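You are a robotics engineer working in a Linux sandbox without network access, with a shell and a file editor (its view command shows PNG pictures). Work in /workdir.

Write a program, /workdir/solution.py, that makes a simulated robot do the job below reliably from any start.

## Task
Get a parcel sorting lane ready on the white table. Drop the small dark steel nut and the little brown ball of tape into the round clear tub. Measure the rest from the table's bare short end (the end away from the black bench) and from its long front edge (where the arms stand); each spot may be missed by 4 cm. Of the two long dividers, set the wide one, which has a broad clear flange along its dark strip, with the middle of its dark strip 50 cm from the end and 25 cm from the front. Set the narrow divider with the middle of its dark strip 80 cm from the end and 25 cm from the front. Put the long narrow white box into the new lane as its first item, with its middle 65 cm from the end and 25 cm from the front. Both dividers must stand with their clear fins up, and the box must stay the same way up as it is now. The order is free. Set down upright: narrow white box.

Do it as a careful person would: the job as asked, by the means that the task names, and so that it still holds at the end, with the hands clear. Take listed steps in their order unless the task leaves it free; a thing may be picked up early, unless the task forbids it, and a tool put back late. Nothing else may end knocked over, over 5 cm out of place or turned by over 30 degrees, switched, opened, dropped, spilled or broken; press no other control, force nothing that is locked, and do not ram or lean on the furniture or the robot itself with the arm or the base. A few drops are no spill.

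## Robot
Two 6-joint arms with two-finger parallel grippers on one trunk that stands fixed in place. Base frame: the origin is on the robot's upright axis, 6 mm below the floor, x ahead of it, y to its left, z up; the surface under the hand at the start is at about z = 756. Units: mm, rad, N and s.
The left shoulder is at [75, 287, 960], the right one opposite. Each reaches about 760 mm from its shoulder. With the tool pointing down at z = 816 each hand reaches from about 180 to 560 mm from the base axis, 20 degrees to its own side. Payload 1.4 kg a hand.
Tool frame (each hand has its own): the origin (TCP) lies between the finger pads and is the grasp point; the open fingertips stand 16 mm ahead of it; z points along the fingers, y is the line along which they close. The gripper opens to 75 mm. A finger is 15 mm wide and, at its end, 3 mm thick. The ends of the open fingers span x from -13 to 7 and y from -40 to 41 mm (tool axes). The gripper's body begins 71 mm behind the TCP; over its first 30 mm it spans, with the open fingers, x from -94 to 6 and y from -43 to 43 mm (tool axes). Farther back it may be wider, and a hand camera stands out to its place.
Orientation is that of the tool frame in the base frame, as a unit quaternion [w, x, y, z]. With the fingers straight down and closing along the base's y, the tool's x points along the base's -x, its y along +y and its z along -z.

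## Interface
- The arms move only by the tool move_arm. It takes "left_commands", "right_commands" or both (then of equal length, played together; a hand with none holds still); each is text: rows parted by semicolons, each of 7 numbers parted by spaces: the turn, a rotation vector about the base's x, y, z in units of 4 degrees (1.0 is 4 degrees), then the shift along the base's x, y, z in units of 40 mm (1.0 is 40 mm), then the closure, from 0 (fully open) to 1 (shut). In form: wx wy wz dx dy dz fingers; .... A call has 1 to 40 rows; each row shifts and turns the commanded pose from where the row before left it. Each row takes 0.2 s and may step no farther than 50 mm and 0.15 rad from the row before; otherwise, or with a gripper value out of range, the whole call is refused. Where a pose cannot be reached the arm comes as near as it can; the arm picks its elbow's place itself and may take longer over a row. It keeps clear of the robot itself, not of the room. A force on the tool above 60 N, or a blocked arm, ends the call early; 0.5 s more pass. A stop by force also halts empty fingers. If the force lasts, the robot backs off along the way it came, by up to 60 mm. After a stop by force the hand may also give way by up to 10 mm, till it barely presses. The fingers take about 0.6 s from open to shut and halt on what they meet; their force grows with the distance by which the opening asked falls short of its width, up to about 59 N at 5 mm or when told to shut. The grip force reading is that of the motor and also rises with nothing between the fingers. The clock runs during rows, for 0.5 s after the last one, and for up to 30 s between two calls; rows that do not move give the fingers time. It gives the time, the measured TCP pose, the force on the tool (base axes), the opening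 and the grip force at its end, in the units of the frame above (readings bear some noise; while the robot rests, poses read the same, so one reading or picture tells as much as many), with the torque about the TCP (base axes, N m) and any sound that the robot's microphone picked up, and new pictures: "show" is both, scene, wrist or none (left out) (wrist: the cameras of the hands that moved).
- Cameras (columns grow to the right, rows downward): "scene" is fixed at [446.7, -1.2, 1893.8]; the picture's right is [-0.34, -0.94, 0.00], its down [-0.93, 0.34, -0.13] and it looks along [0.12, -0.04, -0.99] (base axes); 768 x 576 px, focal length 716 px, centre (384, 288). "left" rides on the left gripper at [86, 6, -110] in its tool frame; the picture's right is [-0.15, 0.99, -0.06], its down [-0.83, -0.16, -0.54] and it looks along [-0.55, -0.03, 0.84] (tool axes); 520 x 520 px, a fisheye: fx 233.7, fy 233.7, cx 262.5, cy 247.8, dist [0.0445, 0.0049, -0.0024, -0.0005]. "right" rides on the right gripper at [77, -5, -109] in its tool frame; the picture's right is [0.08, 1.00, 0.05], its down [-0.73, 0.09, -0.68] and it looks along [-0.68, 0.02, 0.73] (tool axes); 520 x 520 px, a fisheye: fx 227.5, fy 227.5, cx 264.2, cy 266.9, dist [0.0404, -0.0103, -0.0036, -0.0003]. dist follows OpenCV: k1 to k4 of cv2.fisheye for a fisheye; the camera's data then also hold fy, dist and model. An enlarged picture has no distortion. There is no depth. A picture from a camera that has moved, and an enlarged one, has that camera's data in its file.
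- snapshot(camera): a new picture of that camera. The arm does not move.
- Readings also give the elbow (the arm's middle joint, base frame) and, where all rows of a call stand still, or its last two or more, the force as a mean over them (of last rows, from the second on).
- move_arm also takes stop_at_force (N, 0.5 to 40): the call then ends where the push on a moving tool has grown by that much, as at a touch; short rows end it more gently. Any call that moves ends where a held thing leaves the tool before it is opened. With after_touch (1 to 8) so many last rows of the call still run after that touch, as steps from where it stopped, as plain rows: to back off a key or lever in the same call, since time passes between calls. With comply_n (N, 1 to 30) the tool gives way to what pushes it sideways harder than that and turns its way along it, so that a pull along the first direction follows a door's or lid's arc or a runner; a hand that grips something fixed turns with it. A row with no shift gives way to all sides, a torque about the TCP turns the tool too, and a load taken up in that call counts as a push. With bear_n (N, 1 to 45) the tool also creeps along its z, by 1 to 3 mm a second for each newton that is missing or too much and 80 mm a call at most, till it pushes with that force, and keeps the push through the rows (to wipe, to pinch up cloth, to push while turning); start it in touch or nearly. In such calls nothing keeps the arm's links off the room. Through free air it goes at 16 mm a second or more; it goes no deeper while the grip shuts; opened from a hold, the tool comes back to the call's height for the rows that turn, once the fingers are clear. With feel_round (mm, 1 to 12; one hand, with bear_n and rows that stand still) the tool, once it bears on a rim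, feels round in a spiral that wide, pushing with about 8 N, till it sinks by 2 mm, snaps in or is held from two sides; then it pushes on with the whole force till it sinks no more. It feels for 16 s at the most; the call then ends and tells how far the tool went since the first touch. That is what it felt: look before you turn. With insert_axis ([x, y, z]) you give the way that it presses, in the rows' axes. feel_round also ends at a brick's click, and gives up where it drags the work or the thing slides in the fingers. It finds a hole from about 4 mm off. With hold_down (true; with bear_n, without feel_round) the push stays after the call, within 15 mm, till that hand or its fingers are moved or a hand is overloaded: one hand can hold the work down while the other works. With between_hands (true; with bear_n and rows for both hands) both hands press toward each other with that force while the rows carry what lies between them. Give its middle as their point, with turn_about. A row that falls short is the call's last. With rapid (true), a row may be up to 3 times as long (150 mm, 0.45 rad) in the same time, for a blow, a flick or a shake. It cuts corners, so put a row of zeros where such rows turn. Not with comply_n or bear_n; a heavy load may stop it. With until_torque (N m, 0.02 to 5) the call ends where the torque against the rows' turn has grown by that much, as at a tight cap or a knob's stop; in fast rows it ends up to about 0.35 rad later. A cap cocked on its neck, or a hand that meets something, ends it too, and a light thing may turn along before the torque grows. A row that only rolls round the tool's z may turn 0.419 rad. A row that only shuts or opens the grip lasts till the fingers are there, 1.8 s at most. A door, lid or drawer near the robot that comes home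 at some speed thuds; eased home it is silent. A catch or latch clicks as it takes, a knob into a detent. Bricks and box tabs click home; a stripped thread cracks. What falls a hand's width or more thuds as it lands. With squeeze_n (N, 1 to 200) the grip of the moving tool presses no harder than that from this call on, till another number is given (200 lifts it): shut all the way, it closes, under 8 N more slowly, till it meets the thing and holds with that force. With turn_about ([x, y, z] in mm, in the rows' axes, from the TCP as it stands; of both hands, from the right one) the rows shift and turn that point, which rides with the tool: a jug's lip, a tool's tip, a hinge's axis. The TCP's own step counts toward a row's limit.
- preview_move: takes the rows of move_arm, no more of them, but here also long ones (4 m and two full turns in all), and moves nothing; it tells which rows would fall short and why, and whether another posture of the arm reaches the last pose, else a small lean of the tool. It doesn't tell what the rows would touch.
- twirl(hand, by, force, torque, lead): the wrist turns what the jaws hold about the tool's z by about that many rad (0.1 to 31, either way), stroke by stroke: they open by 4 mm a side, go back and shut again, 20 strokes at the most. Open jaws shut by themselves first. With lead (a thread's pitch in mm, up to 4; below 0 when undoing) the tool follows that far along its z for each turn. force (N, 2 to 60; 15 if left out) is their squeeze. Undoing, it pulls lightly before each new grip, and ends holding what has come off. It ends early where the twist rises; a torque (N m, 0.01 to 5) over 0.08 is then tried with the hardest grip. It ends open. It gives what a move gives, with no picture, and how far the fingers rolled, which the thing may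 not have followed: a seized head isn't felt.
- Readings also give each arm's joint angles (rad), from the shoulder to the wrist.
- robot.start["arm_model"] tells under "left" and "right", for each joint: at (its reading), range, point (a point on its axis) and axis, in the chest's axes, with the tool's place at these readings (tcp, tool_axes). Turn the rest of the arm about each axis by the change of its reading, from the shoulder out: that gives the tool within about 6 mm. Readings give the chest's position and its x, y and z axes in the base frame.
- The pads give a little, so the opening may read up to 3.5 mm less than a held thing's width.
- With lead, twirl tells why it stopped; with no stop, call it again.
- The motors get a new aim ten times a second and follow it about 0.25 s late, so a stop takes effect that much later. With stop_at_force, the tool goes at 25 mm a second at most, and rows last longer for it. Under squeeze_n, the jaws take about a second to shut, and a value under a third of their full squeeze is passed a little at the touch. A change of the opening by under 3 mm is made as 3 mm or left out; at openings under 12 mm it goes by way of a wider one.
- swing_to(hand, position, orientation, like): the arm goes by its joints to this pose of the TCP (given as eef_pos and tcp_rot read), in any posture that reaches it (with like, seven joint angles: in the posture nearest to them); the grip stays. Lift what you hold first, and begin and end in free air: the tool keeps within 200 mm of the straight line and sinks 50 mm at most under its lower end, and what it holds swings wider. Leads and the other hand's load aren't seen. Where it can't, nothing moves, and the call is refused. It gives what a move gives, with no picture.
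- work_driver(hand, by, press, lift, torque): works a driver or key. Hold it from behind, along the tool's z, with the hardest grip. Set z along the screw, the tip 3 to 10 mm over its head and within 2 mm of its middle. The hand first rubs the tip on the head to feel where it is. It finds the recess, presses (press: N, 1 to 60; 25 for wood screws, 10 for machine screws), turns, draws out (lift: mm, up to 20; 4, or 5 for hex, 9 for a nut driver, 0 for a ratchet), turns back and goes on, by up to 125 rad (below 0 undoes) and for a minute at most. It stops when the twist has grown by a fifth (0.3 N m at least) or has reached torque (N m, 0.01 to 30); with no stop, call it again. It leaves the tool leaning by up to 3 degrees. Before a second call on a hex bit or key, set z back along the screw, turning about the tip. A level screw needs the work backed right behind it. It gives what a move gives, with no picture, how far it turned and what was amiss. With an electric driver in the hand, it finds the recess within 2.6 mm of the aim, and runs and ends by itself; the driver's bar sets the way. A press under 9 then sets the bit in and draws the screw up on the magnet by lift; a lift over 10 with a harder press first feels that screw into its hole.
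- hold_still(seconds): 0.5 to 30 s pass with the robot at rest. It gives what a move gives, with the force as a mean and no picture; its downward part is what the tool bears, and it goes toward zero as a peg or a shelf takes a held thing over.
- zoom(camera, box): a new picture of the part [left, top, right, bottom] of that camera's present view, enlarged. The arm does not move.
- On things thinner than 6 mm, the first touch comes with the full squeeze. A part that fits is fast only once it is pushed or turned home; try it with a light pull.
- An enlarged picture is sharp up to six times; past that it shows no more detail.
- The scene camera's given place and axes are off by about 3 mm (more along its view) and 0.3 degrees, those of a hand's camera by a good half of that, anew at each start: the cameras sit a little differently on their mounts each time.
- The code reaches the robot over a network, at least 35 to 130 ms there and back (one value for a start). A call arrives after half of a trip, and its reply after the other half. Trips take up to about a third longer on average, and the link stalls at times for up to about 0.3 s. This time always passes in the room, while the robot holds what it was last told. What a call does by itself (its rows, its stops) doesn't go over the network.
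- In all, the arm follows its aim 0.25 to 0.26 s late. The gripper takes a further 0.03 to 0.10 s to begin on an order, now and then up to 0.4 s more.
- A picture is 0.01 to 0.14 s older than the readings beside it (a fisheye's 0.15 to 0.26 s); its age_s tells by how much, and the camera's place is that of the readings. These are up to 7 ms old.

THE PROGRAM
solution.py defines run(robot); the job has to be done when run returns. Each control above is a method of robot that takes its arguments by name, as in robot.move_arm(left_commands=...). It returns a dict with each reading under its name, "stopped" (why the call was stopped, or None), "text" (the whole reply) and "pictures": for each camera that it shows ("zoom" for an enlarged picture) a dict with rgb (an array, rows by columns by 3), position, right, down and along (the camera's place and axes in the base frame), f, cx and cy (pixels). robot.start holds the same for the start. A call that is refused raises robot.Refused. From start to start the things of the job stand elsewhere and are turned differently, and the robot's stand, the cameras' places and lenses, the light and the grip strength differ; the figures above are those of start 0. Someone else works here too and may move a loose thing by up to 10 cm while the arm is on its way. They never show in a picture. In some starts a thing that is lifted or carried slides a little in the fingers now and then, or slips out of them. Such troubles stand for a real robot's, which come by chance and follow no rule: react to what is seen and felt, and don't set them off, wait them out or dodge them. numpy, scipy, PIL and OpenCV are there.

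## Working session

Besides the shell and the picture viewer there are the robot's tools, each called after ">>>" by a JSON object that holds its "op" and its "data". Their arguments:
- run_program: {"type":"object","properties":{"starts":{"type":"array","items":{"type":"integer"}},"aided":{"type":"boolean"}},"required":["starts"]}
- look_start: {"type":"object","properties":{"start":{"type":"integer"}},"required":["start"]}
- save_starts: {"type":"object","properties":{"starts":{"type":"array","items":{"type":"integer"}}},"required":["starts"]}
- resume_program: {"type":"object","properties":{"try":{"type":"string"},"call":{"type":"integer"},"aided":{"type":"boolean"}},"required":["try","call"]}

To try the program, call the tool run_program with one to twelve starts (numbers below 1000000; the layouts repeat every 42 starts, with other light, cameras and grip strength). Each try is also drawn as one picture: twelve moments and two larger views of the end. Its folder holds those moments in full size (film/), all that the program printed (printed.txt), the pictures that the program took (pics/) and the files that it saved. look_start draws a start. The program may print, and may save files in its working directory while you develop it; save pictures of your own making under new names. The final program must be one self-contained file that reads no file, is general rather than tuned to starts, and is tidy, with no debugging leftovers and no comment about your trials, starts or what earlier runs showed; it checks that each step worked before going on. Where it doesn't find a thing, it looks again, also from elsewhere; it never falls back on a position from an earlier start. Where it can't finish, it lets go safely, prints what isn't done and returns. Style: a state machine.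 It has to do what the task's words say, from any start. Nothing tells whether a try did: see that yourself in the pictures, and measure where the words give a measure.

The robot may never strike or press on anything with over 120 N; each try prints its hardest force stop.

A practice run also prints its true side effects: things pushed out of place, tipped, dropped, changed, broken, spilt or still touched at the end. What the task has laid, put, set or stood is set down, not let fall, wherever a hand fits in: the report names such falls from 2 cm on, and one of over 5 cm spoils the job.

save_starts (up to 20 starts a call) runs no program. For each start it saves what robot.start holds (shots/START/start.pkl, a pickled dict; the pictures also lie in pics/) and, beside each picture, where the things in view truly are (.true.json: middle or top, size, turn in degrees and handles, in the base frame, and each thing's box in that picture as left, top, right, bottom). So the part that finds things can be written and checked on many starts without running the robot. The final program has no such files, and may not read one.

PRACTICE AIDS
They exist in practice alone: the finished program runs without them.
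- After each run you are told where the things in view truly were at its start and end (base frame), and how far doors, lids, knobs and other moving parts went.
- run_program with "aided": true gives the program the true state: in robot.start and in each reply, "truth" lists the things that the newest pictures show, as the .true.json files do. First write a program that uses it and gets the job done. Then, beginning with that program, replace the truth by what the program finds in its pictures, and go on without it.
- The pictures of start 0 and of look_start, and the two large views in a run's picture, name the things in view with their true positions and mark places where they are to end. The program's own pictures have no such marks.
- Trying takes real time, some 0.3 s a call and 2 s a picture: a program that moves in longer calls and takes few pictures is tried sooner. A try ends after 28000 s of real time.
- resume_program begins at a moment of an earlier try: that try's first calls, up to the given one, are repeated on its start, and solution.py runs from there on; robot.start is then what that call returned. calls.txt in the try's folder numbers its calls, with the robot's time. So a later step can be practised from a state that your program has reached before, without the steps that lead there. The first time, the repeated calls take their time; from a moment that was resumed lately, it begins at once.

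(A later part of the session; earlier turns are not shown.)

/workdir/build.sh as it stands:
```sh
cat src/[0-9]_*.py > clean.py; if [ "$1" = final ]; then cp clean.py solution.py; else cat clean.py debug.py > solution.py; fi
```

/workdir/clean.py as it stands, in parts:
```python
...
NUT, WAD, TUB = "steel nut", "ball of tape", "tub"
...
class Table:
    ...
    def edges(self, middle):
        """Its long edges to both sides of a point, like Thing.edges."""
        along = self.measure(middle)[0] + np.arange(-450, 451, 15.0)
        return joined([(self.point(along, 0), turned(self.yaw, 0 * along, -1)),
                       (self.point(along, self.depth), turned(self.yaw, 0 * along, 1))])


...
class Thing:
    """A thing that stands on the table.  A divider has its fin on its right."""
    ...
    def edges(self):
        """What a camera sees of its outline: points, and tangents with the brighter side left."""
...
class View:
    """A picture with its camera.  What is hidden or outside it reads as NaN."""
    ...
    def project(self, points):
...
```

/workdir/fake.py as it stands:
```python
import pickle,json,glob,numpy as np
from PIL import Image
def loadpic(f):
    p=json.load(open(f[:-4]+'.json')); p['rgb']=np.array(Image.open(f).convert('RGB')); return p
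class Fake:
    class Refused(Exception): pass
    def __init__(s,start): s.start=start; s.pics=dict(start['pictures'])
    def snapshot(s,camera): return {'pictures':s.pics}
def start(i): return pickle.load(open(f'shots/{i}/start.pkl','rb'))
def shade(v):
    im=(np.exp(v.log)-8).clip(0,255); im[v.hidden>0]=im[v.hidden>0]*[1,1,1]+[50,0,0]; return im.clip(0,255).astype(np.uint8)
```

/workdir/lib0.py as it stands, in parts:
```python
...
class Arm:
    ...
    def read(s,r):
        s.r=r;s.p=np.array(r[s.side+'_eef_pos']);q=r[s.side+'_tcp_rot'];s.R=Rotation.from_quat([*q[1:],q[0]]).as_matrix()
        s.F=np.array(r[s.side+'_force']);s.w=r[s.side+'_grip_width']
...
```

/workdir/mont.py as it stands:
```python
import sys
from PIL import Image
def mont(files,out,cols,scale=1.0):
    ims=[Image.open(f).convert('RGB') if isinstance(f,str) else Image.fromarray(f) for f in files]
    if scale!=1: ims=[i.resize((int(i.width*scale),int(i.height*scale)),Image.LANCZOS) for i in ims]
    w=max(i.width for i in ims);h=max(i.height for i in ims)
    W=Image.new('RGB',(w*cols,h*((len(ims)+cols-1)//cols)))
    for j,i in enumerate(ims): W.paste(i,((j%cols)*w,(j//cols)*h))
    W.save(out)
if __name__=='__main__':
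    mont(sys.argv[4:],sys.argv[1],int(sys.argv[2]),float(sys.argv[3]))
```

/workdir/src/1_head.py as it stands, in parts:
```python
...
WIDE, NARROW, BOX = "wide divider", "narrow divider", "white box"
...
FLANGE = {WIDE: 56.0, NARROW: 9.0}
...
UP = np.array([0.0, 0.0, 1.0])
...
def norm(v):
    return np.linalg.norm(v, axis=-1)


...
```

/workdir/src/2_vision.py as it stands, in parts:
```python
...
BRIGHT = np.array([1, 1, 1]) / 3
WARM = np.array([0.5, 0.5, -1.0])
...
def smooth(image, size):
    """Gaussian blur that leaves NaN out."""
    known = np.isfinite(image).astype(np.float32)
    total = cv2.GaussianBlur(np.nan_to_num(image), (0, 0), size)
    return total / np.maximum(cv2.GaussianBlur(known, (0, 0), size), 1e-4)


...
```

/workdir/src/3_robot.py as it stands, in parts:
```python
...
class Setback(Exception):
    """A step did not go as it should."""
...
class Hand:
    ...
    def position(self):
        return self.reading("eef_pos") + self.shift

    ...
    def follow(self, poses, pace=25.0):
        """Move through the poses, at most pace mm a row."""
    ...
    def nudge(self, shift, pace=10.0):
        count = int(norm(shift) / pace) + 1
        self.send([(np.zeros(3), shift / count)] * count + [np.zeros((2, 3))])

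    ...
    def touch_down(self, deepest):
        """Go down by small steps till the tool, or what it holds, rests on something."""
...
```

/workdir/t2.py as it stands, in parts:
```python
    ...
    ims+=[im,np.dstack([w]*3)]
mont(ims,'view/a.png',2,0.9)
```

```bash
cd /workdir && ls runs/008_start11; grep -v -e '^   ' runs/008_start11/log.txt | cut -c1-170; sed -n 1,40p runs/008_start11/log.txt | grep '^   ' | cut -c1-150
```

```text
calls.txt
film
film.png
log.txt
pics
printed.txt
solution.py
views.pkl
  camshift [-1.8  0.2] ['24/24']
  calib left True [0.5 0.8 1.8] [ 0.6 -3.1  6.9] ['102/108', '102/108', '102/108', '102/108', '102/108', '102/108'] [v0]
  camshift [-0.   0.1] ['24/24']
  calib right True [-0.1 -1.2  2.4] [-0.6 -5.5  6.6] ['97/106', '97/106', '97/106', '97/106', '97/106', '97/106'] [v1]
 table [ 277.5 -717.6  743.2] 3.17 693 True
 survey 32.5 wide [805. 152.]1 narro[872. 152.]-0 white[997. 188.]149 tub[244. 344.]-3 ball [548. 149.]-3 steel[503. 238.]-3 tub:[]
>> Picking up the steel nut with the right hand.
  spot steel nut [-3. -3.  0.] [v2]
  spot steel nut None [v3]
>> PINCH: the hand's camera does not see the steel nut
 survey 57.1 wide [805. 152.]1 narro[873. 152.]-0 white[997. 188.]149 tub[244. 344.]-3 ball [548. 147.]-3 steel[504. 238.]-3 tub:[]
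>> Picking up the steel nut with the right hand.
  spot steel nut [ 0. -1.  0.] [v4]
  spot steel nut None [v5]
>> PINCH: the hand's camera does not see the steel nut
 survey 79.2 wide [805. 152.]1 narro[873. 152.]-0 white[997. 188.]149 tub[244. 344.]-3 ball [548. 147.]-3 steel[504. 238.]-3 tub:[]
>> Picking up the steel nut with the right hand.
  spot steel nut [0. 0. 0.] [v6]
  spot steel nut None [v7]
>> PINCH: the hand's camera does not see the steel nut
 survey 101.3 wide [805. 152.]1 narro[873. 152.]-0 white[997. 188.]149 tub[244. 344.]-3 ball [548. 147.]-3 steel[504. 238.]-3 tub:[]
>> Picking up the steel nut with the right hand.
  spot steel nut [0. 0. 0.] [v8]
  spot steel nut None [v9]
>> PINCH: the hand's camera does not see the steel nut
 survey 123.5 wide [805. 152.]1 narro[873. 152.]-0 white[997. 188.]149 tub[244. 344.]-3 ball [548. 147.]-3 steel[504. 238.]-3 tub:[]
>> Picking up the steel nut with the right hand.
  spot steel nut [1. 2. 0.] [v10]
  spot steel nut [2. 6. 0.] [v11]
  spot steel nut [-1. -4.  0.] [v12]
  close tub (([-1.6, -4.6,  1.7]), (0.0), (153.5)) ['48/55', '48/55', '48/55'] [v13]
 survey 166.3 wide [805. 152.]1 narro[873. 152.]-0 white[997. 188.]149 tub[244. 345.]-3 ball [547. 147.]-3 tub:['steel nut']
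>> Picking up the ball of tape with the right hand.
  spot ball of tape [-1.  1.  0.] [v14]
  spot ball of tape [-1.  0.  0.] [v15]
  close tub (([-0.1, -6.7,  1.3]), (0.0), (153.5)) ['52/57', '52/57', '52/57'] [v16]
 survey 201.6 wide [805. 152.]1 narro[873. 152.]-0 white[997. 188.]149 tub[244. 345.]-3 tub:['ball of tape', 'steel nut']
 plan wide divider right turn 0 back 0 lean 15 roll 0 n 20 to [500. 250.] lift 22.0 22.0
>> Taking the wide divider with the right hand.
  close wide divider (([ 4.8, -0.1,  3.5]), (0.0), (59.9)) ['33/33', '33/33', '33/33'] [v17]
 survey 245.1 wide [504. 252.]0 narro[873. 152.]-0 white[997. 188.]149 tub[244. 345.]-3 tub:['ball of tape', 'steel nut']
 plan narrow divider left turn 0 back 40 lean 28 roll 0 n 16 to [800. 400.] lift 22.0 22.0
>> Taking the narrow divider with the left hand.
  close narrow divider (([-2. , -1.1, -1.7]), (-0.2), (51.9)) ['23/33', '22/33', '23/33'] [v18]
 survey 287.6 wide [504. 252.]0 narro[799. 399.]-0 white[997. 188.]149 tub[244. 345.]-3 tub:['ball of tape', 'steel nut']
 plan white box left turn 3 back 0 lean 28 roll 0 n 28 to [650. 250.] lift 22.0 22.0
>> Taking the white box with the left hand.
  camshift [ 0.7 -2.5] ['18/24']
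  close white box (([-0.5,  5.6, -1.4]), (-0.8), (57.9)) ['60/84', '49/84', '49/84'] [v19]
 survey 338.4 wide [503. 252.]0 narro[799. 399.]-0 white[655. 252.]-179 tub[244. 345.]-3 tub:['ball of tape', 'steel nut']
 plan narrow divider left turn 0 back 40 lean 28 roll 0 n 10 to [800. 250.] lift 22.0 22.0
>> Taking the narrow divider with the left hand.
  again narrow divider [50.  3.  0.] ['35/47'] [v20]
>> GRASP: the narrow divider is not where it was
 survey 350.2 wide [504. 252.]0 narro[799. 399.]-0 white[655. 252.]-179 tub[244. 345.]-3 tub:['ball of tape', 'steel nut']
 plan narrow divider left turn 0 back 40 lean 28 roll 0 n 10 to [800. 250.] lift 22.0 22.0
>> Taking the narrow divider with the left hand.
  again narrow divider [49.5  2.9  0. ] ['33/46'] [v21]
>> GRASP: the narrow divider is not where it was
 survey 361.9 wide [504. 252.]0 narro[799. 399.]-0 white[655. 252.]-179 tub[244. 345.]-3 tub:['ball of tape', 'steel nut']
 plan narrow divider left turn 0 back 40 lean 28 roll 0 n 10 to [800. 250.] lift 22.0 22.0
>> Taking the narrow divider with the left hand.
  again narrow divider [49.7  3.1  0. ] ['34/47'] [v22]
>> GRASP: the narrow divider is not where it was
 survey 373.6 wide [504. 252.]0 narro[799. 399.]-0 white[655. 252.]-179 tub[244. 345.]-3 tub:['ball of tape', 'steel nut']
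 plan narrow divider left turn 0 back 40 lean 28 roll 0 n 10 to [800. 250.] lift 22.0 22.0
>> Taking the narrow divider with the left hand.
  again narrow divider [49.7  3.1  0. ] ['34/46'] [v23]
>> GRASP: the narrow divider is not where it was
 survey 385.5 wide [504. 252.]0 narro[799. 399.]-0 white[655. 252.]-179 tub[244. 345.]-3 tub:['ball of tape', 'steel nut']
 plan narrow divider left turn 0 back 40 lean 28 roll 0 n 10 to [800. 250.] lift 22.0 22.0
>> Taking the narrow divider with the left hand.
  close narrow divider (([30.2, -6.8,  5.5]), (0.3), (51.8)) ['27/46', '30/45', '27/35'] [v24]
 survey 427.0 wide [504. 252.]0 narro[800. 254.]-0 white[655. 252.]-179 tub[244. 345.]-3 tub:['ball of tape', 'steel nut']
>> steel nut: done
>> ball of tape: done
>> wide divider: done, 4 mm from its spot
>> white box: done, 6 mm from its spot
>> narrow divider: done, 4 mm from its spot
   follow l 8 [ 55.1 534.9 960. ] err [-0.3  1.   1.4] [-0.5  0.2  0.3] w 74.9 F [0.4 4.4 2.3] 
   follow r 8 [  68.2 -534.9  960. ] err [-0.1 -0.5 -1.2] [0.2 0.3 0.4] w 74.9 F [ 1. -3.  1.] 
   follow l 8 [354.3 273.8 940. ] err [-0.7 -1.   3.4] [-0.5 -0.8 -0.3] w 74.9 F [-0.4  0.8  1.4] 
   follow l 8 [ 55.2 535.  960. ] err [-0.7  1.2 -2.8] [0.1 0.6 0.2] w 74.9 F [0.2 1.2 1. ] 
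   follow r 8 [370.9 -25.8 940. ] err [-3.5 -0.7  2.8] [ 0.7 -0.3  0.1] w 74.9 F [-3.9 -3.3 -2.6] 
   follow r 8 [  68.2 -534.9  960. ] err [ 2.6 -1.4 -3.5] [ 0.2  0.9 -0.6] w 74.9 F [ 1.2 -2.8  1.4] 
   follow r 8 [ 470.3 -206.1  933.2] err [-1.1  3.   3.3] [ 0.7 -0.4  0. ] w 42.1 F [-7.2 -1.6 -2.4] 
   follow r 1 [ 485.9 -202.5  815.2] err [4.2 2.7 5.7] [ 0.4 -0.6  0.2] w 42.1 F [-0.9 -0.4  1.6] 
   follow r 1 [ 485.9 -202.5  815.2] err [-1.   1.  -2.5] [-0.1  0.2  0.1] w 42.1 F [0.6 0.3 1.6] 
   follow r 1 [ 485.9 -202.5  790.2] err [0.7 1.  2.9] [ 0.1 -0.1  0. ] w 42.1 F [-0.6  0.5  1. ] 
   follow r 1 [ 485.9 -202.5  768.2] err [ 0.3 -1.1 -1. ] [ 0.1 -0.1  0. ] w 42.1 F [0.7 1.1 1.9] 
   follow r 1 [ 485.9 -202.5  760.2] err [ 0.5 -0.7  0.4] [-0.2 -0.  -0.2] w 42.1 F [-0.5 -0.3  2.1] 
   nudge -5.0 [ 486.  -203.1  757.9] F [-1.8 -0.4  3.7]
   nudge -5.0 [ 486.1 -203.1  757.6] F [-2.8 -0.5  4.7]
   follow r 1 [ 486.  -202.9  834.3] err [ -7.4  -2.8 -22. ] [-0.5  2.   0.1] w 42.1 F [ 0.3  0.  -2.3] 
   follow r 1 [ 470.9 -207.5  953.2] err [5.3 0.5 2.7] [ 0.1 -0.8 -0.1] w 42.1 F [9.  2.2 2.5] 
   follow r 8 [  68.2 -534.9  953.2] err [ 0.2 -4.   3.6] [-0.2  0.2 -0.1] w 42.1 F [ 0.1 -3.6  1.1] 
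   follow r 8 [ 470.3 -205.1  933.2] err [-3.   3.4  3.9] [ 0.3 -0.5  0. ] w 42.1 F [-6.7 -2.1 -2.8] 
   follow r 1 [ 485.9 -201.5  815.2] err [4.6 2.3 4.7] [ 0.4 -1.  -0.2] w 42.1 F [ 0.8 -0.3  1.3] 
   follow r 1 [ 485.9 -201.5  815.2] err [-2.2 -0.7 -2.3] [-0.3  0.8  0.2] w 42.1 F [-3.2 -0.2  1.3] 
   follow r 1 [ 485.9 -201.5  790.2] err [ 1.  -0.3  2.7] [ 0.1 -0.3  0.1] w 42.1 F [-0.8  1.2  2. ] 
   follow r 1 [ 485.9 -201.5  768.2] err [ 1.1  0.  -0.4] [ 0.1 -0.2 -0.1] w 42.1 F [-0.5  0.5  1.9] 
   follow r 1 [ 485.9 -201.5  760.2] err [ 0.4  0.2 -0.2] [0.1 0.  0. ] w 42.1 F [0.  0.5 1.6] 
   nudge -5.0 [ 486.6 -201.   759.5] F [-0.4  0.   2.9]
   follow r 1 [ 486.4 -201.1  834.3] err [ -7.7  -1.4 -19.2] [-0.6  2.   0.1] w 42.1 F [-7.  -2.5 -1.1] 
```

View /workdir/runs/008_start11/film.png

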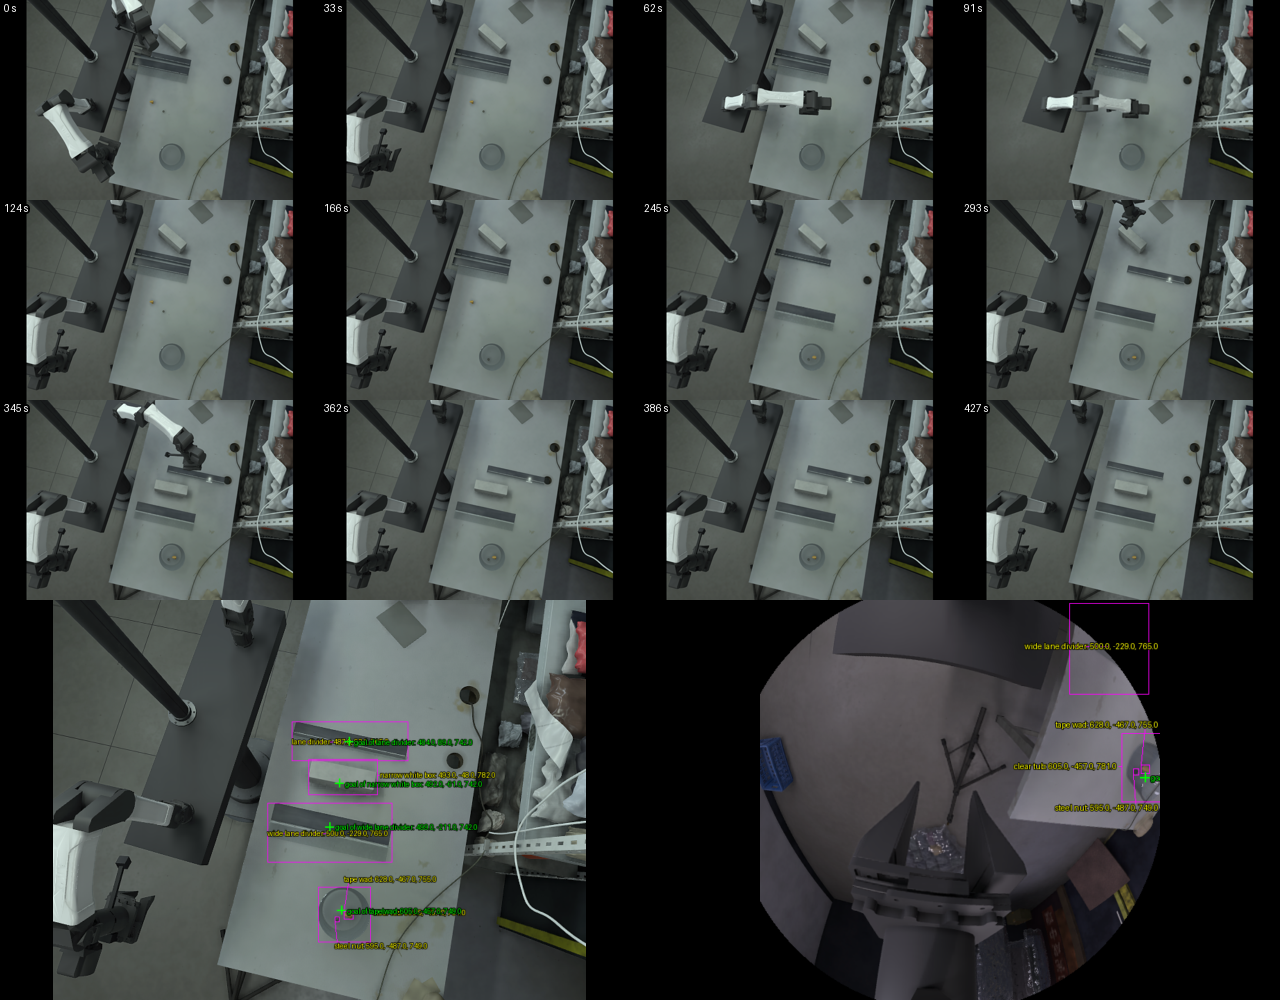

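```bash
cd /workdir && cat > vw.py <<'EOF'
import sys,pickle,glob
from clean import *
from fake import shade
from mont import mont
np.set_printoptions(suppress=True,linewidth=200,precision=1)
_C={}
def rundir(r): return sorted(glob.glob(f'runs/*_start{r}'))[-1] if '_' not in str(r) else 'runs/'+r.replace('_','_start')
def views(r):
    if r not in _C: _C[r]=pickle.load(open(rundir(r)+'/views.pkl','rb'))
    return _C[r]
def load(r,k):
    tag,d,a=views(r)[k]; v=View.__new__(View); v.__dict__.update(d)
    v.log=np.log(cv2.imdecode(d['log'],1).astype(np.float32)+8); v.hidden=cv2.imdecode(d['hidden'],0)
    return tag,v,[Thing(**x) if isinstance(x,dict) else x for x in a]
def dots(im,v,P,c,s=1):
    for p in v.project(P): cv2.circle(im,tuple(int(round(x*s)) for x in p),1,c,-1)
def show(r,k):
    tag,v,a=load(r,k); im=shade(v); im=(im*(135/np.percentile(im,70))).clip(0,255).astype(np.uint8)
    if tag=='calib': dots(im,v,a[0][0],(255,255,0)); return im
    t=a[0]; f={'close':find_close,'again':find_again,'spot':find_spot}[tag](v,*a)
    if t.name in (NUT,WAD):
        dots(im,v,t.centre[None],(255,255,0))
        if f: dots(im,v,f.centre[None],(0,255,0))
        return cv2.resize(cv2.getRectSubPix(im,(173,173),tuple(v.project(t.centre))),(520,520),interpolation=cv2.INTER_CUBIC)
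    dots(im,v,t.edges()[0],(255,255,0))
    if f: dots(im,v,f.edges()[0],(0,255,0))
    return im if tag=='close' else cv2.resize(cv2.getRectSubPix(im,(346,346),tuple(v.project(t.centre))),(520,520))
if __name__=='__main__':
    A=[a.split(':') for a in sys.argv[1:]]
    mont([show(r,int(k)) for r,ks in A for k in ks.split(',')],'view/a.png',3,0.8)
EOF
python vw.py 11:3,9,11,13,19,24; sed -n '/Taking the white/,/survey/p' runs/008_start11/log.txt | cut -c1-130
```

```text
>> Taking the white box with the left hand.
   follow l 8 [384.2 302.5 933.2] err [2.4 1.9 4.2] [ 0.1 -0.1  0.2] w 74.5 F [-1.9  0.9  0. ] 
   follow l 1 [384.2 302.5 869.2] err [-0.8 -2.2  3.2] [-0.  -0.3 -0.4] w 74.5 F [-1.8  1.2  1.8] 
  camshift [ 0.7 -2.5] ['18/24']
  close white box (([-0.5,  5.6, -1.4]), (-0.8), (57.9)) ['60/84', '49/84', '49/84'] [v19]
   follow l 1 [390.5 299.5 854.9] err [-1.7 -1.3 -3.4] [-0.   0.7  0.2] w 74.5 F [-1.  -1.7  1.8] 
   follow l 1 [390.5 299.5 854.9] err [-1.5 -0.4 -3.3] [-0.2  0.6 -0.1] w 74.5 F [-1.9 -1.   0.5] 
   follow l 1 [390.5 299.5 854.9] err [-1.3 -0.5 -3.1] [ 0.   0.6 -0. ] w 74.5 F [-0.6 -0.9 -1.8] 
   follow l 1 [390.5 299.5 854.9] err [-0.1  0.5 -1.1] [ 0.   0.1 -0. ] w 74.5 F [ 1.5 -0.4 -1.8] 
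   follow l 1 [401.6 293.3 830.9] err [0.9 0.3 6.1] [-0.2 -0.7 -0.3] w 74.5 F [-2.2  0.5 -0.4] 
   follow l 1 [410.  288.6 812.9] err [-0.5  1.   0. ] [ 0.4 -0.2 -0.1] w 74.5 F [-3.6  1.3  0.7] 
   follow l 1 [410.  288.6 812.9] err [-0.1  0.1  0. ] [0.1 0.  0.3] w 74.5 F [-4.   0.5  0.9] 
   fingers 0 -> 61.2 8.8 [412.4 288.4 813.9]
   follow l 1 [412.4 288.4 835.9] err [-10.3   0.  -13.2] [-0.   2.5  0.1] w 61.2 F [ 0.7 -0.4 -5.3] 
   follow l 1 [412.4 288.4 835.9] err [-1.1 -0.2 -0.4] [0.1 0.4 0.1] w 61.2 F [ 1.   0.1 -4.3] 
   follow l 5 [350.8 235.8 835.9] err [3.4 2.4 5.3] [-0.6 -0.6  0.5] w 61.2 F [-3.2 -0.3 -3.1] 
   follow l 5 [337.8 170.5 835.9] err [ 2.7 -0.   1.9] [-0.8 -0.  -0.6] w 61.2 F [-2.5  1.5 -1. ] 
   follow l 5 [342.4  90.8 835.9] err [-0.5  3.  -0.7] [ 0.5  0.2 -0.2] w 61.2 F [-2.5  3.3 -1.1] 
   follow l 5 [379.4  13.7 835.9] err [ 1.1 -0.1 -0.1] [ 0.8 -0.5  0. ] w 61.2 F [-2.4  2.1 -2.5] 
   follow l 5 [462.8 -44.5 835.9] err [-2.8 -3.3  0.3] [ 0.7 -0.  -0.8] w 61.2 F [-4.5  5.  -2.1] 
   follow l 2 [493.4 -53.7 835.9] err [ 2.1 -1.1  0. ] [ 0.1 -0.   0.2] w 61.2 F [-5.7  5.8 -1.9] 
   follow l 1 [493.4 -53.7 835.9] err [ 1.1 -0.7 -2.1] [0.3 0.1 0.3] w 61.2 F [-1.3  1.9 -1.5] 
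   follow l 1 [493.4 -53.7 821.9] err [-0.6  1.3 -3. ] [0.4 0.1 0.2] w 61.2 F [ 3.5 -3.4 -0.6] 
   follow l 1 [493.4 -53.7 813.9] err [-0.1  0.7  4.8] [ 0.3 -0.   0.3] w 61.2 F [ 0.  -0.5 -0.6] 
   nudge -5.0 [496.  -55.7 819.2] F [ 0.6 -1.2 -1. ]
   nudge -4.0 [497.2 -56.2 817.8] F [ 2.2 -3.  -0.4]
   fingers 75.0 -> 74.9 0.1 [498.3 -57.7 816.2]
   follow l 1 [458.9 -58.8 886.2] err [ 3.1  2.4 -6.9] [ 0.2  0.3 -0.2] w 74.9 F [ 7.5 -6.4  0.7] 
   follow l 1 [461.9 -56.5 953.2] err [-1.7  0.2 16.1] [-1.1 -0.9 -0.1] w 74.9 F [-4.   4.8 -0.5] 
   follow l 8 [ 55.2 535.  953.2] err [ 0.5  2.2 -9.3] [-0.2  1.8 -0.5] w 74.9 F [0.5 3.2 1.9] 
 survey 338.4 wide [503. 252.]0 narro[799. 399.]-0 white[655. 252.]-179 tub[244. 345.]-3 tub:['ball of tape', 'steel nut']
```

View /workdir/view/a.png

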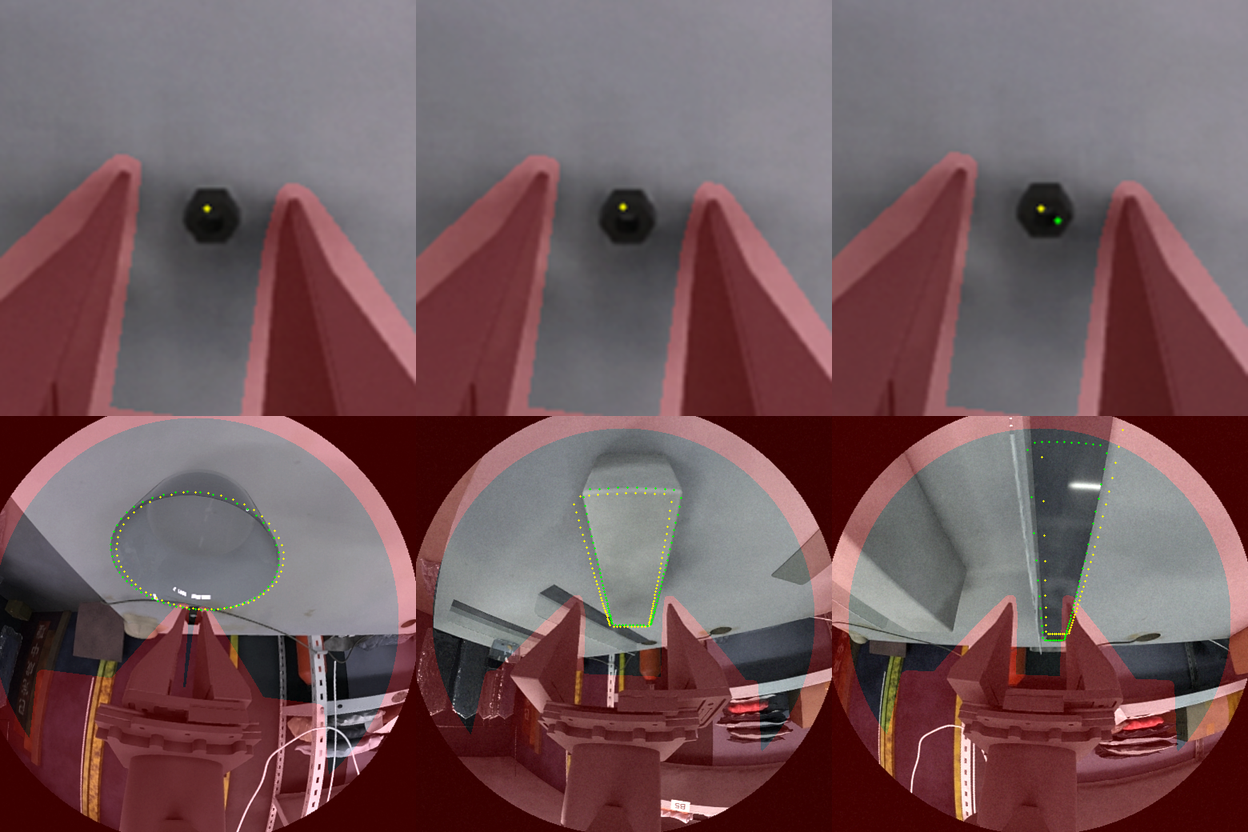

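```bash
cd /workdir && cat > ed.py <<'EOF'
def edit(f,*pairs):
    import glob
    f=glob.glob(f'src/{f}_*')[0] if isinstance(f,int) else f
    s=open(f).read()
    for a,b in zip(pairs[::2],pairs[1::2]):
        if isinstance(a,tuple):
            i=s.index(a[0]); j=s.index(a[1],i) if a[1] else len(s); s=s[:i]+b+s[j:]
        else:
            assert s.count(a)>=1,('NOT FOUND',a[:70]); s=s.replace(a,b)
    open(f,'w').write(s)
EOF
python - <<'EOF'
from ed import edit
edit(2,"nan=0.5)","nan=0.9)",
'''    mask = orange > 0.25 if thing.name == WAD else (dark > 0.35) & (orange < 0.25)
''','''    image = np.nan_to_num(orange if thing.name == WAD else dark * (orange < 0.25))
    peak = smooth(image, 1.5)[norm(points - thing.centre) < reach].max()
    mask = image > max(0.25, peak * (0.4 if thing.name == WAD else 0.65))
''',
'''    guesses = product(range(-18, 19, 6), range(-21, 22, 3), [0], turns, [0])
    spread = [10, 15, 4, 0.05, 0.7 if thing.name == BOX else 0.1]
''','''    if thing.name in FLANGE:
        slides, spread = [0], [1, 15, 3, 0.05, 0.1]
    else:
        slides, spread = range(-18, 19, 6), [10, 15, 4, 0.05, 2]
    guesses = product(slides, range(-21, 22, 3), [0], turns, [0])
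''')
edit(3,('    def touch_down','    def set_fingers'),'''    def touch_down(self, height):
        """Go down by small steps till the tool, or what it holds, rests: at about that height.

        Friction alone can hold the arm for a step or two, so an early stall has to last longer.
        """
        stalls = 0
        while stalls < (2 if self.position[2] < height + 2 else 4):
            before = self.position[2]
            if before < height - 25:
                raise Setback("there is nothing to rest on")
            self.nudge(-5 * UP)
            stalls = stalls + 1 if before - self.position[2] < 1.5 else 0
        self.nudge(5 * (stalls - 1) * UP)

''')
edit(5,"touch_down(position[2] - 25)","touch_down(position[2])","touch_down(rest - 30)","touch_down(rest)",
"        hand.nudge(-4 * UP)\n","",
'''        self.hand.follow([(position + 8 * UP, frame)], 8)
        self.hand.follow([(position, frame)], 5)
''','''        self.hand.follow([(position - 4 * UP, frame)], 6)
''',
"PARKING = [(800, 400), (830, 440), (880, 400), (800, 110)]","PARKING = [(875, 390), (875, 430), (830, 390), (800, 110)]")
EOF
sh build.sh; python vw.py 11:3,9,11,15,19,20
```

```text
(no output)
```

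>>> {"op": "run_program", "data": {"starts": [0,7,9,28,32,40]}}

```text
start 0: the program ran to its end; ended at 250 s after 151 calls; force stops 0; side effects: none; picture: runs/009_start0/film.png
truly, at the start (base frame, mm): steel nut middle [530.0, -275.0, 759.0], turned -64.0 degrees; clear tub middle [661.0, -491.0, 794.0], turned 81.0 degrees; tape wad middle [620.0, -154.0, 766.0], turned 117.0 degrees; wide lane divider middle [617.0, 56.0, 780.0], turned -92.0 degrees; third lane top [548.0, -247.0, 756.0], turned -93.0 degrees; narrow white box middle [670.0, 325.0, 801.0], turned -90.0 degrees; second lane edge top [485.0, -104.0, 756.0], turned -93.0 degrees; lane divider middle [621.0, 148.0, 780.0], turned -93.0 degrees; second lane top [602.0, 31.0, 756.0], turned -93.0 degrees
truly, at the end (base frame, mm): steel nut middle [680.0, -495.0, 763.0], turned 162.0 degrees; clear tub middle [661.0, -491.0, 794.0], turned 81.0 degrees; tape wad middle [641.0, -470.0, 766.0], turned 100.0 degrees; wide lane divider middle [496.0, -259.0, 780.0], turned -93.0 degrees; third lane top [548.0, -247.0, 756.0], turned -93.0 degrees; narrow white box middle [507.0, -76.0, 801.0], turned -93.0 degrees; second lane edge top [485.0, -104.0, 756.0], turned -93.0 degrees; lane divider middle [514.0, 69.0, 780.0], turned -93.0 degrees; second lane top [602.0, 31.0, 756.0], turned -93.0 degrees
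wide [494. 254.]0 narro[801. 255.]-0 white[650. 251.]0 tub[241. 431.]3 tub:['ball of tape', 'steel nut'] [1, 1, 1, 1, 1] cpu 15

start 7: the program ran to its end; ended at 391 s after 203 calls; force stops 0; side effects: none; picture: runs/009_start7/film.png
truly, at the start (base frame, mm): clear tub middle [691.0, -356.0, 783.0], turned 171.0 degrees; tape wad middle [512.0, -136.0, 753.0], turned 148.0 degrees; wide lane divider middle [543.0, 66.0, 767.0], turned -71.0 degrees; third lane top [561.0, -167.0, 743.0], turned -86.0 degrees; narrow white box middle [662.0, 391.0, 786.0], turned 16.0 degrees; second lane edge top [481.0, -32.0, 743.0], turned -86.0 degrees; lane divider middle [587.0, 234.0, 767.0], turned -86.0 degrees; second lane top [580.0, 115.0, 743.0], turned -86.0 degrees
truly, at the end (base frame, mm): steel nut middle [704.0, -344.0, 751.0], turned -65.0 degrees; clear tub middle [691.0, -356.0, 783.0], turned 171.0 degrees; tape wad middle [676.0, -341.0, 756.0], turned 168.0 degrees; wide lane divider middle [513.0, -160.0, 767.0], turned -84.0 degrees; third lane top [561.0, -167.0, 743.0], turned -86.0 degrees; narrow white box middle [662.0, 391.0, 786.0], turned 16.0 degrees; second lane edge top [481.0, -32.0, 743.0], turned -86.0 degrees; lane divider middle [484.0, 155.0, 767.0], turned -85.0 degrees; second lane top [580.0, 115.0, 743.0], turned -86.0 degrees
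GRASP: the hand's camera does not see the white box
GRASP: the hand's camera does not see the white box
GRASP: the hand's camera does not see the white box
GRASP: the hand's camera does not see the white box
GRASP: the hand's camera does not see the white box
GRASP: the hand's camera does not see the white box
GRASP: the hand's camera does not see the white box
GRASP: the hand's camera does not see the white box
white box: NOT DONE, 417 mm from its spot
wide [512. 253.]2 narro[802. 249.]0 white[1020.  441.]102 tub[278. 416.]-4 tub:['ball of tape', 'steel nut'] [1, 1, 1, 8, 1] cpu 26

start 9: the program ran to its end; ended at 263 s after 164 calls; force stops 0; side effects: none; picture: runs/009_start9/film.png
truly, at the start (base frame, mm): steel nut middle [468.0, 211.0, 747.0], turned -139.0 degrees; clear tub middle [528.0, 3.0, 784.0], turned 105.0 degrees; tape wad middle [374.0, 203.0, 754.0], turned -95.0 degrees; wide lane divider middle [253.0, 373.0, 767.0], turned -50.0 degrees; third lane top [538.0, 211.0, 744.0], turned -51.0 degrees; narrow white box middle [51.0, 575.0, 787.0], turned 143.0 degrees; second lane edge top [395.0, 274.0, 744.0], turned -51.0 degrees; lane divider middle [195.0, 444.0, 767.0], turned -51.0 degrees; second lane top [392.0, 452.0, 744.0], turned -51.0 degrees
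truly, at the end (base frame, mm): steel nut middle [540.0, -35.0, 752.0], turned -48.0 degrees; clear tub middle [528.0, 3.0, 784.0], turned 105.0 degrees; tape wad middle [542.0, 25.0, 755.0], turned 144.0 degrees; wide lane divider middle [492.0, 181.0, 767.0], turned -50.0 degrees; third lane top [538.0, 211.0, 744.0], turned -51.0 degrees; narrow white box middle [385.0, 325.0, 787.0], turned 129.0 degrees; second lane edge top [395.0, 274.0, 744.0], turned -51.0 degrees; lane divider middle [282.0, 424.0, 767.0], turned -50.0 degrees; second lane top [392.0, 452.0, 744.0], turned -51.0 degrees
The right arm's readings could not be checked.
wide [509. 247.]1 narro[803. 238.]0 white[661. 255.]0 tub[320. 163.]-39 tub:['ball of tape', 'steel nut'] [1, 1, 1, 1, 1] cpu 15

start 28: the program ran to its end; ended at 420 s after 244 calls; force stops 0; side effects: none; picture: runs/009_start28/film.png
truly, at the start (base frame, mm): steel nut middle [468.0, -181.0, 747.0], turned 150.0 degrees; clear tub middle [492.0, -422.0, 781.0], turned 61.0 degrees; tape wad middle [510.0, -176.0, 754.0], turned -169.0 degrees; wide lane divider middle [509.0, 32.0, 767.0], turned -104.0 degrees; third lane top [480.0, -237.0, 744.0], turned -96.0 degrees; narrow white box middle [662.0, 293.0, 784.0], turned 164.0 degrees; second lane edge top [425.0, -90.0, 744.0], turned -96.0 degrees; lane divider middle [586.0, 152.0, 767.0], turned -96.0 degrees; second lane top [549.0, 37.0, 744.0], turned -96.0 degrees
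truly, at the end (base frame, mm): steel nut middle [462.0, -430.0, 754.0], turned 67.0 degrees; clear tub middle [492.0, -422.0, 781.0], turned 61.0 degrees; tape wad middle [521.0, -396.0, 759.0], turned -86.0 degrees; wide lane divider middle [429.0, -231.0, 767.0], turned -95.0 degrees; third lane top [480.0, -237.0, 744.0], turned -96.0 degrees; narrow white box middle [454.0, -47.0, 784.0], turned 85.0 degrees; second lane edge top [425.0, -90.0, 744.0], turned -96.0 degrees; lane divider middle [468.0, 105.0, 767.0], turned -96.0 degrees; second lane top [549.0, 37.0, 744.0], turned -96.0 degrees
GRASP: the hand's camera does not see the white box
GRASP: the hand's camera does not see the white box
GRASP: the hand's camera does not see the white box
GRASP: the fingers, 72.3 mm apart, do not hold the white box
GRASP: the hand's camera does not see the white box
GRASP: the fingers, 71.8 mm apart, do not hold the white box
wide [501. 251.]1 narro[813. 254.]-0 white[658. 253.]1 tub[293. 334.]6 tub:['ball of tape', 'steel nut'] [1, 1, 1, 7, 1] cpu 23

start 32: the program ran to its end; ended at 390 s after 222 calls; force stops 0; side effects: none; picture: runs/009_start32/film.png
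truly, at the start (base frame, mm): clear tub middle [474.0, -266.0, 777.0], turned -89.0 degrees; tape wad middle [300.0, -219.0, 751.0], turned 25.0 degrees; wide lane divider middle [373.0, 84.0, 765.0], turned -84.0 degrees; third lane top [545.0, -208.0, 741.0], turned -85.0 degrees; narrow white box middle [546.0, 291.0, 785.0], turned 84.0 degrees; second lane edge top [462.0, -75.0, 741.0], turned -85.0 degrees; lane divider middle [364.0, 175.0, 765.0], turned -85.0 degrees; second lane top [559.0, 75.0, 741.0], turned -85.0 degrees
truly, at the end (base frame, mm): clear tub middle [474.0, -266.0, 777.0], turned -89.0 degrees; tape wad middle [451.0, -295.0, 751.0], turned 129.0 degrees; wide lane divider middle [487.0, -135.0, 765.0], turned 95.0 degrees; third lane top [545.0, -208.0, 741.0], turned -85.0 degrees; narrow white box middle [485.0, -21.0, 785.0], turned 95.0 degrees; second lane edge top [462.0, -75.0, 741.0], turned -85.0 degrees; lane divider middle [466.0, 107.0, 765.0], turned -86.0 degrees; second lane top [559.0, 75.0, 741.0], turned -85.0 degrees
PINCH: the fingers, 58.2 mm apart, do not hold the ball of tape
wide [526. 251.]-180 narro[796. 252.]-1 white[666. 258.]180 tub[425. 226.]-5 tub:['ball of tape', 'steel nut'] [1, 2, 2, 2, 1] cpu 20

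start 40: the program ran to its end; ended at 363 s after 206 calls; force stops 0; side effects: none; picture: runs/009_start40/film.png
truly, at the start (base frame, mm): steel nut middle [352.0, -211.0, 757.0], turned -5.0 degrees; clear tub middle [598.0, -275.0, 790.0], turned 158.0 degrees; tape wad middle [393.0, -15.0, 763.0], turned -32.0 degrees; wide lane divider middle [441.0, 106.0, 777.0], turned -97.0 degrees; third lane top [505.0, -203.0, 754.0], turned -93.0 degrees; narrow white box middle [566.0, 383.0, 795.0], turned -85.0 degrees; second lane edge top [443.0, -59.0, 754.0], turned -93.0 degrees; lane divider middle [451.0, 244.0, 777.0], turned -93.0 degrees; second lane top [561.0, 75.0, 754.0], turned -93.0 degrees
truly, at the end (base frame, mm): steel nut middle [596.0, -298.0, 761.0], turned 36.0 degrees; clear tub middle [598.0, -275.0, 790.0], turned 158.0 degrees; tape wad middle [630.0, -259.0, 763.0], turned -159.0 degrees; wide lane divider middle [461.0, -121.0, 777.0], turned 87.0 degrees; third lane top [505.0, -203.0, 754.0], turned -93.0 degrees; narrow white box middle [461.0, -16.0, 795.0], turned -94.0 degrees; second lane edge top [443.0, -59.0, 754.0], turned -93.0 degrees; lane divider middle [471.0, 116.0, 777.0], turned -93.0 degrees; second lane top [561.0, 75.0, 754.0], turned -93.0 degrees
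GRASP: the narrow divider is not where it was
wide [531. 256.]-180 narro[799. 253.]-0 white[663. 250.]-1 tub[412. 402.]3 tub:['ball of tape', 'steel nut'] [1, 1, 2, 2, 2] cpu 19
```

```bash
cd /workdir; grep -h -e 'close white' -e 'plan white' runs/009_start7/log.txt | head -4 | cut -c1-130; grep -h -e 'close white'  runs/009_start28/log.txt | cut -c1-130; grep -h calib runs/009_start{0,7,9,28,32,40}/log.txt | cut -c1-90; grep again runs/009_start40/log.txt; grep -m1 -B16 'PINCH:' runs/009_start32/log.txt | cut -c1-120; grep -h camshift runs/009_start{0,28}/log.txt | tr -d '\n' | sed 's/camshift//g'
```

```text
 plan white box left turn 0 back 20 lean 0 roll -22 n 52 to [650. 250.] lift 22.0 22.0
  close white box None ['27/76', '26/76', '29/76'] [v14]
 plan white box left turn 0 back 20 lean 0 roll -22 n 52 to [650. 250.] lift 22.0 22.0
  close white box None ['28/84', '32/84', '25/84'] [v15]
  close white box None ['45/84', '39/84', '43/84'] [v11]
  close white box (([ 8.5, 14.7, -0.6]), (-3.1), (65.4)) ['53/84', '54/84', '44/84'] [v13]
  close white box (([-8.5, -2.7, 10.8]), (2.6), (61.5)) ['44/84', '40/84', '49/84'] [v14]
  close white box None ['37/84', '42/84', '41/84'] [v15]
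  close white box (([ 9.4,  4.9, -1.6]), (-3.0), (66.8)) ['53/84', '53/84', '53/84'] [v17]
  close white box None ['27/81', '31/77', '25/76'] [v18]
  close white box (([-0.4, -0.1, -1.8]), (-1.2), (66.2)) ['66/84', '67/84', '65/84'] [v20]
  close white box (([-2.8, -8.3,  0.1]), (-0.6), (68.3)) ['48/84', '56/84', '55/84'] [v22]
  close white box None ['45/84', '43/84', '36/84'] [v23]
  close white box (([-0.4, -0.9, -0.8]), (-1.0), (67.9)) ['58/84', '55/84', '53/84'] [v24]
  close white box (([ 0.9, -2.5,  1.6]), (-0.4), (61.6)) ['68/84', '68/84', '66/84'] [v26]
  calib left True [ 1.2 -0.3 -1.7] [2.7 5.7 0.4] ['101/101', '101/101', '101/101', '101/10
  calib right True [-0.8  2.4 -0.4] [-0.2  2.  -1. ] ['92/92', '92/92', '92/92', '92/92', 
  calib left True [-1.1 -2.3  0.7] [ 1.1 -9.   9.4] ['108/122', '108/122', '108/122', '108
  calib right True [2.7 1.2 3.8] [ -0.9 -21.   -3.6] ['70/73', '70/74', '70/74', '70/74', 
  calib left True [ 3.9 -0.4 -0. ] [ 9.9 -6.6  0.5] ['83/85', '83/87', '83/88', '85/88', '
  calib right False [0. 0. 0.] [0. 0. 0.] ['18/20', '17/21', '19/21', '18/20', '18/20', '2
  calib right False [0. 0. 0.] [0. 0. 0.] ['23/23', '23/23', '22/22', '23/23', '14/14', '2
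  calib right False [0. 0. 0.] [0. 0. 0.] ['21/72', '15/71', '54/54', '54/54', '54/54', '2
  calib left True [3.3 2.  3.3] [5.7 1.1 7.8] ['97/112', '99/111', '92/111', '97/114', '92
  calib right True [0.3 1.8 0.7] [ 1.6 -1.7 -3. ] ['130/152', '129/152', '130/151', '129/1
  calib left True [-0.3  0.5  0.9] [-1.3 -0.4  3.5] ['85/99', '84/99', '84/99', '70/91', '
  calib right True [-0.6 -1.1  0.9] [ 0.1 -5.2  3.9] ['81/85', '81/85', '81/85', '81/85', 
  calib left True [-0.4  0.3  1.2] [-1.9  3.2  0.1] ['119/119', '119/119', '119/119', '119
  calib right True [ 6.6 -0.2  3.2] [  0.1 -20.7  -0.9] ['125/125', '125/125', '125/125', 
  again wide divider [ 6.7 11.3  0. ] ['63/63'] [v11]
  again narrow divider [-48.    2.7   0. ] ['21/25'] [v14]
   follow r 1 [ 476.2 -265.4  945.5] err [-2.2  0.3 -7.2] [-0.   0.7  0.2] w 30.5 F [-3.   0.1 -1.8] 
   follow r 8 [  68.2 -534.9  956.3] err [ 0.9 -0.1  3.3] [-0.5  0.   0.2] w 30.5 F [ 0.5 -2.6  0.2] 
 survey 74.2 wide [806. 157.]1 narro[873. 157.]-0 white[970. 346.]169 tub[426. 226.]-5 ball [483.  57.]-5 tub:['steel nu
>> Picking up the ball of tape with the right hand.
   follow r 8 [ 298.2 -227.7  936.3] err [ 0.  -1.6  0.5] [ 0.1  0.4 -0.5] w 60.5 F [2.5 0.5 0.6] 
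   follow r 1 [ 298.2 -227.7  818.2] err [2.5 3.1 2. ] [ 0.2 -0.3  0.1] w 60.5 F [ 1.1 -0.7  1.5] 
  spot ball of tape [-1. -2.  0.] [v5]
   follow r 1 [ 301.4 -224.2  793.2] err [-0.8  0.7  0.2] [ 0.3 -0.3 -0. ] w 60.5 F [-1.3  0.2  2.1] 
   follow r 1 [ 301.4 -224.2  771.2] err [-0.3  0.2 -0.6] [-0.1  0.1  0.3] w 60.5 F [-0.8 -0.2  1.6] 
   follow r 1 [ 301.4 -224.2  763.2] err [1.  0.5 0.1] [-0.2  0.   0.1] w 60.5 F [ 0.3 -0.3  2.8] 
   nudge -5.0 [ 302.8 -223.5  761. ] F [-0.3 -0.1  6.4]
   nudge -5.0 [ 302.8 -223.5  760.8] F [-1.9  0.  10.8]
   nudge -5.0 [ 302.6 -223.6  760.4] F [-4.   0.  14.3]
   nudge 5.0 [ 302.6 -223.4  760.6] F [-0.9  0.4 11.7]
  spot ball of tape [0. 2. 0.] [v6]
   fingers 0 -> 58.2 6.1 [ 302.7 -225.5  763. ]
>> PINCH: the fingers, 58.2 mm apart, do not hold the ball of tape
   [-0.1  0.6] ['24/24']   [ 2.2 -1.3] ['24/24']   [-0.3  0.4] ['18/24']   [-0.3  0.5] ['17/24']   [ 1.3 -0.2] ['24/24']   [3.1 0.5] ['24/24']   [ 0.8 -0.8] ['21/24']   [-0.8 -2.1] ['17/24']   [-1.5 -3. ] ['18/24']   [-0.3 -1.9] ['14/24']   [ 0.2 -1.4] ['17/24']   [-0.9 -2.4] ['18/24']   [-1.2 -2.7] ['18/24']   [ 0.8 -1. ] ['16/24']   [-0.8 -2.3] ['18/24']   [-0.5 -2.3] ['17/24']   [ 1.2 -0.4] ['17/24']
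```

```bash
cd /workdir && python vw.py 7:14 28:11,20,26 9:1 40:14
```

```text
(no output)
```

View /workdir/view/a.png

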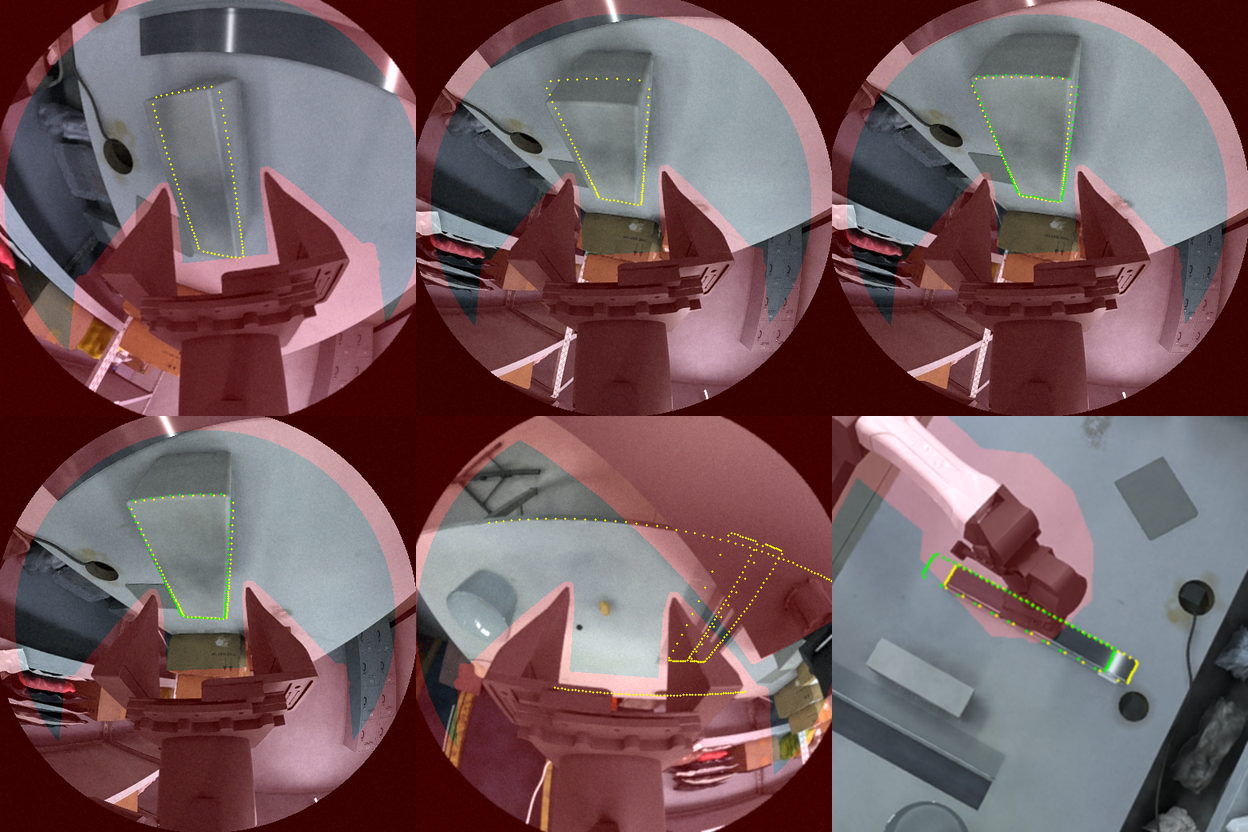

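```bash
cd /workdir && cat > t9.py <<'EOF'
from vw import *
ims=[]
for r in ['009_7','009_28','009_0','009_9','009_32','008_11']:
    k=[i for i,x in enumerate(views(r)) if x[0]=='close' and x[2][0]['name']==BOX][0]
    _,v,a=load(r,k); 
    x=cv2.GaussianBlur(v.log@WARM,(0,0),1.5); m=np.median(x[100:300,150:400])
    y=cv2.GaussianBlur(v.log@BRIGHT,(0,0),1.0); n=np.median(y[100:300,150:400])
    ims.append(np.dstack([np.hstack([(128+(x-m)*1200)[20:350,130:390],(128+(y-n)*300)[20:350,130:390]]).clip(0,255).astype(np.uint8)]*3))
mont(ims,'view/a.png',3,0.9)
EOF
python t9.py
```

```text
(no output)
```

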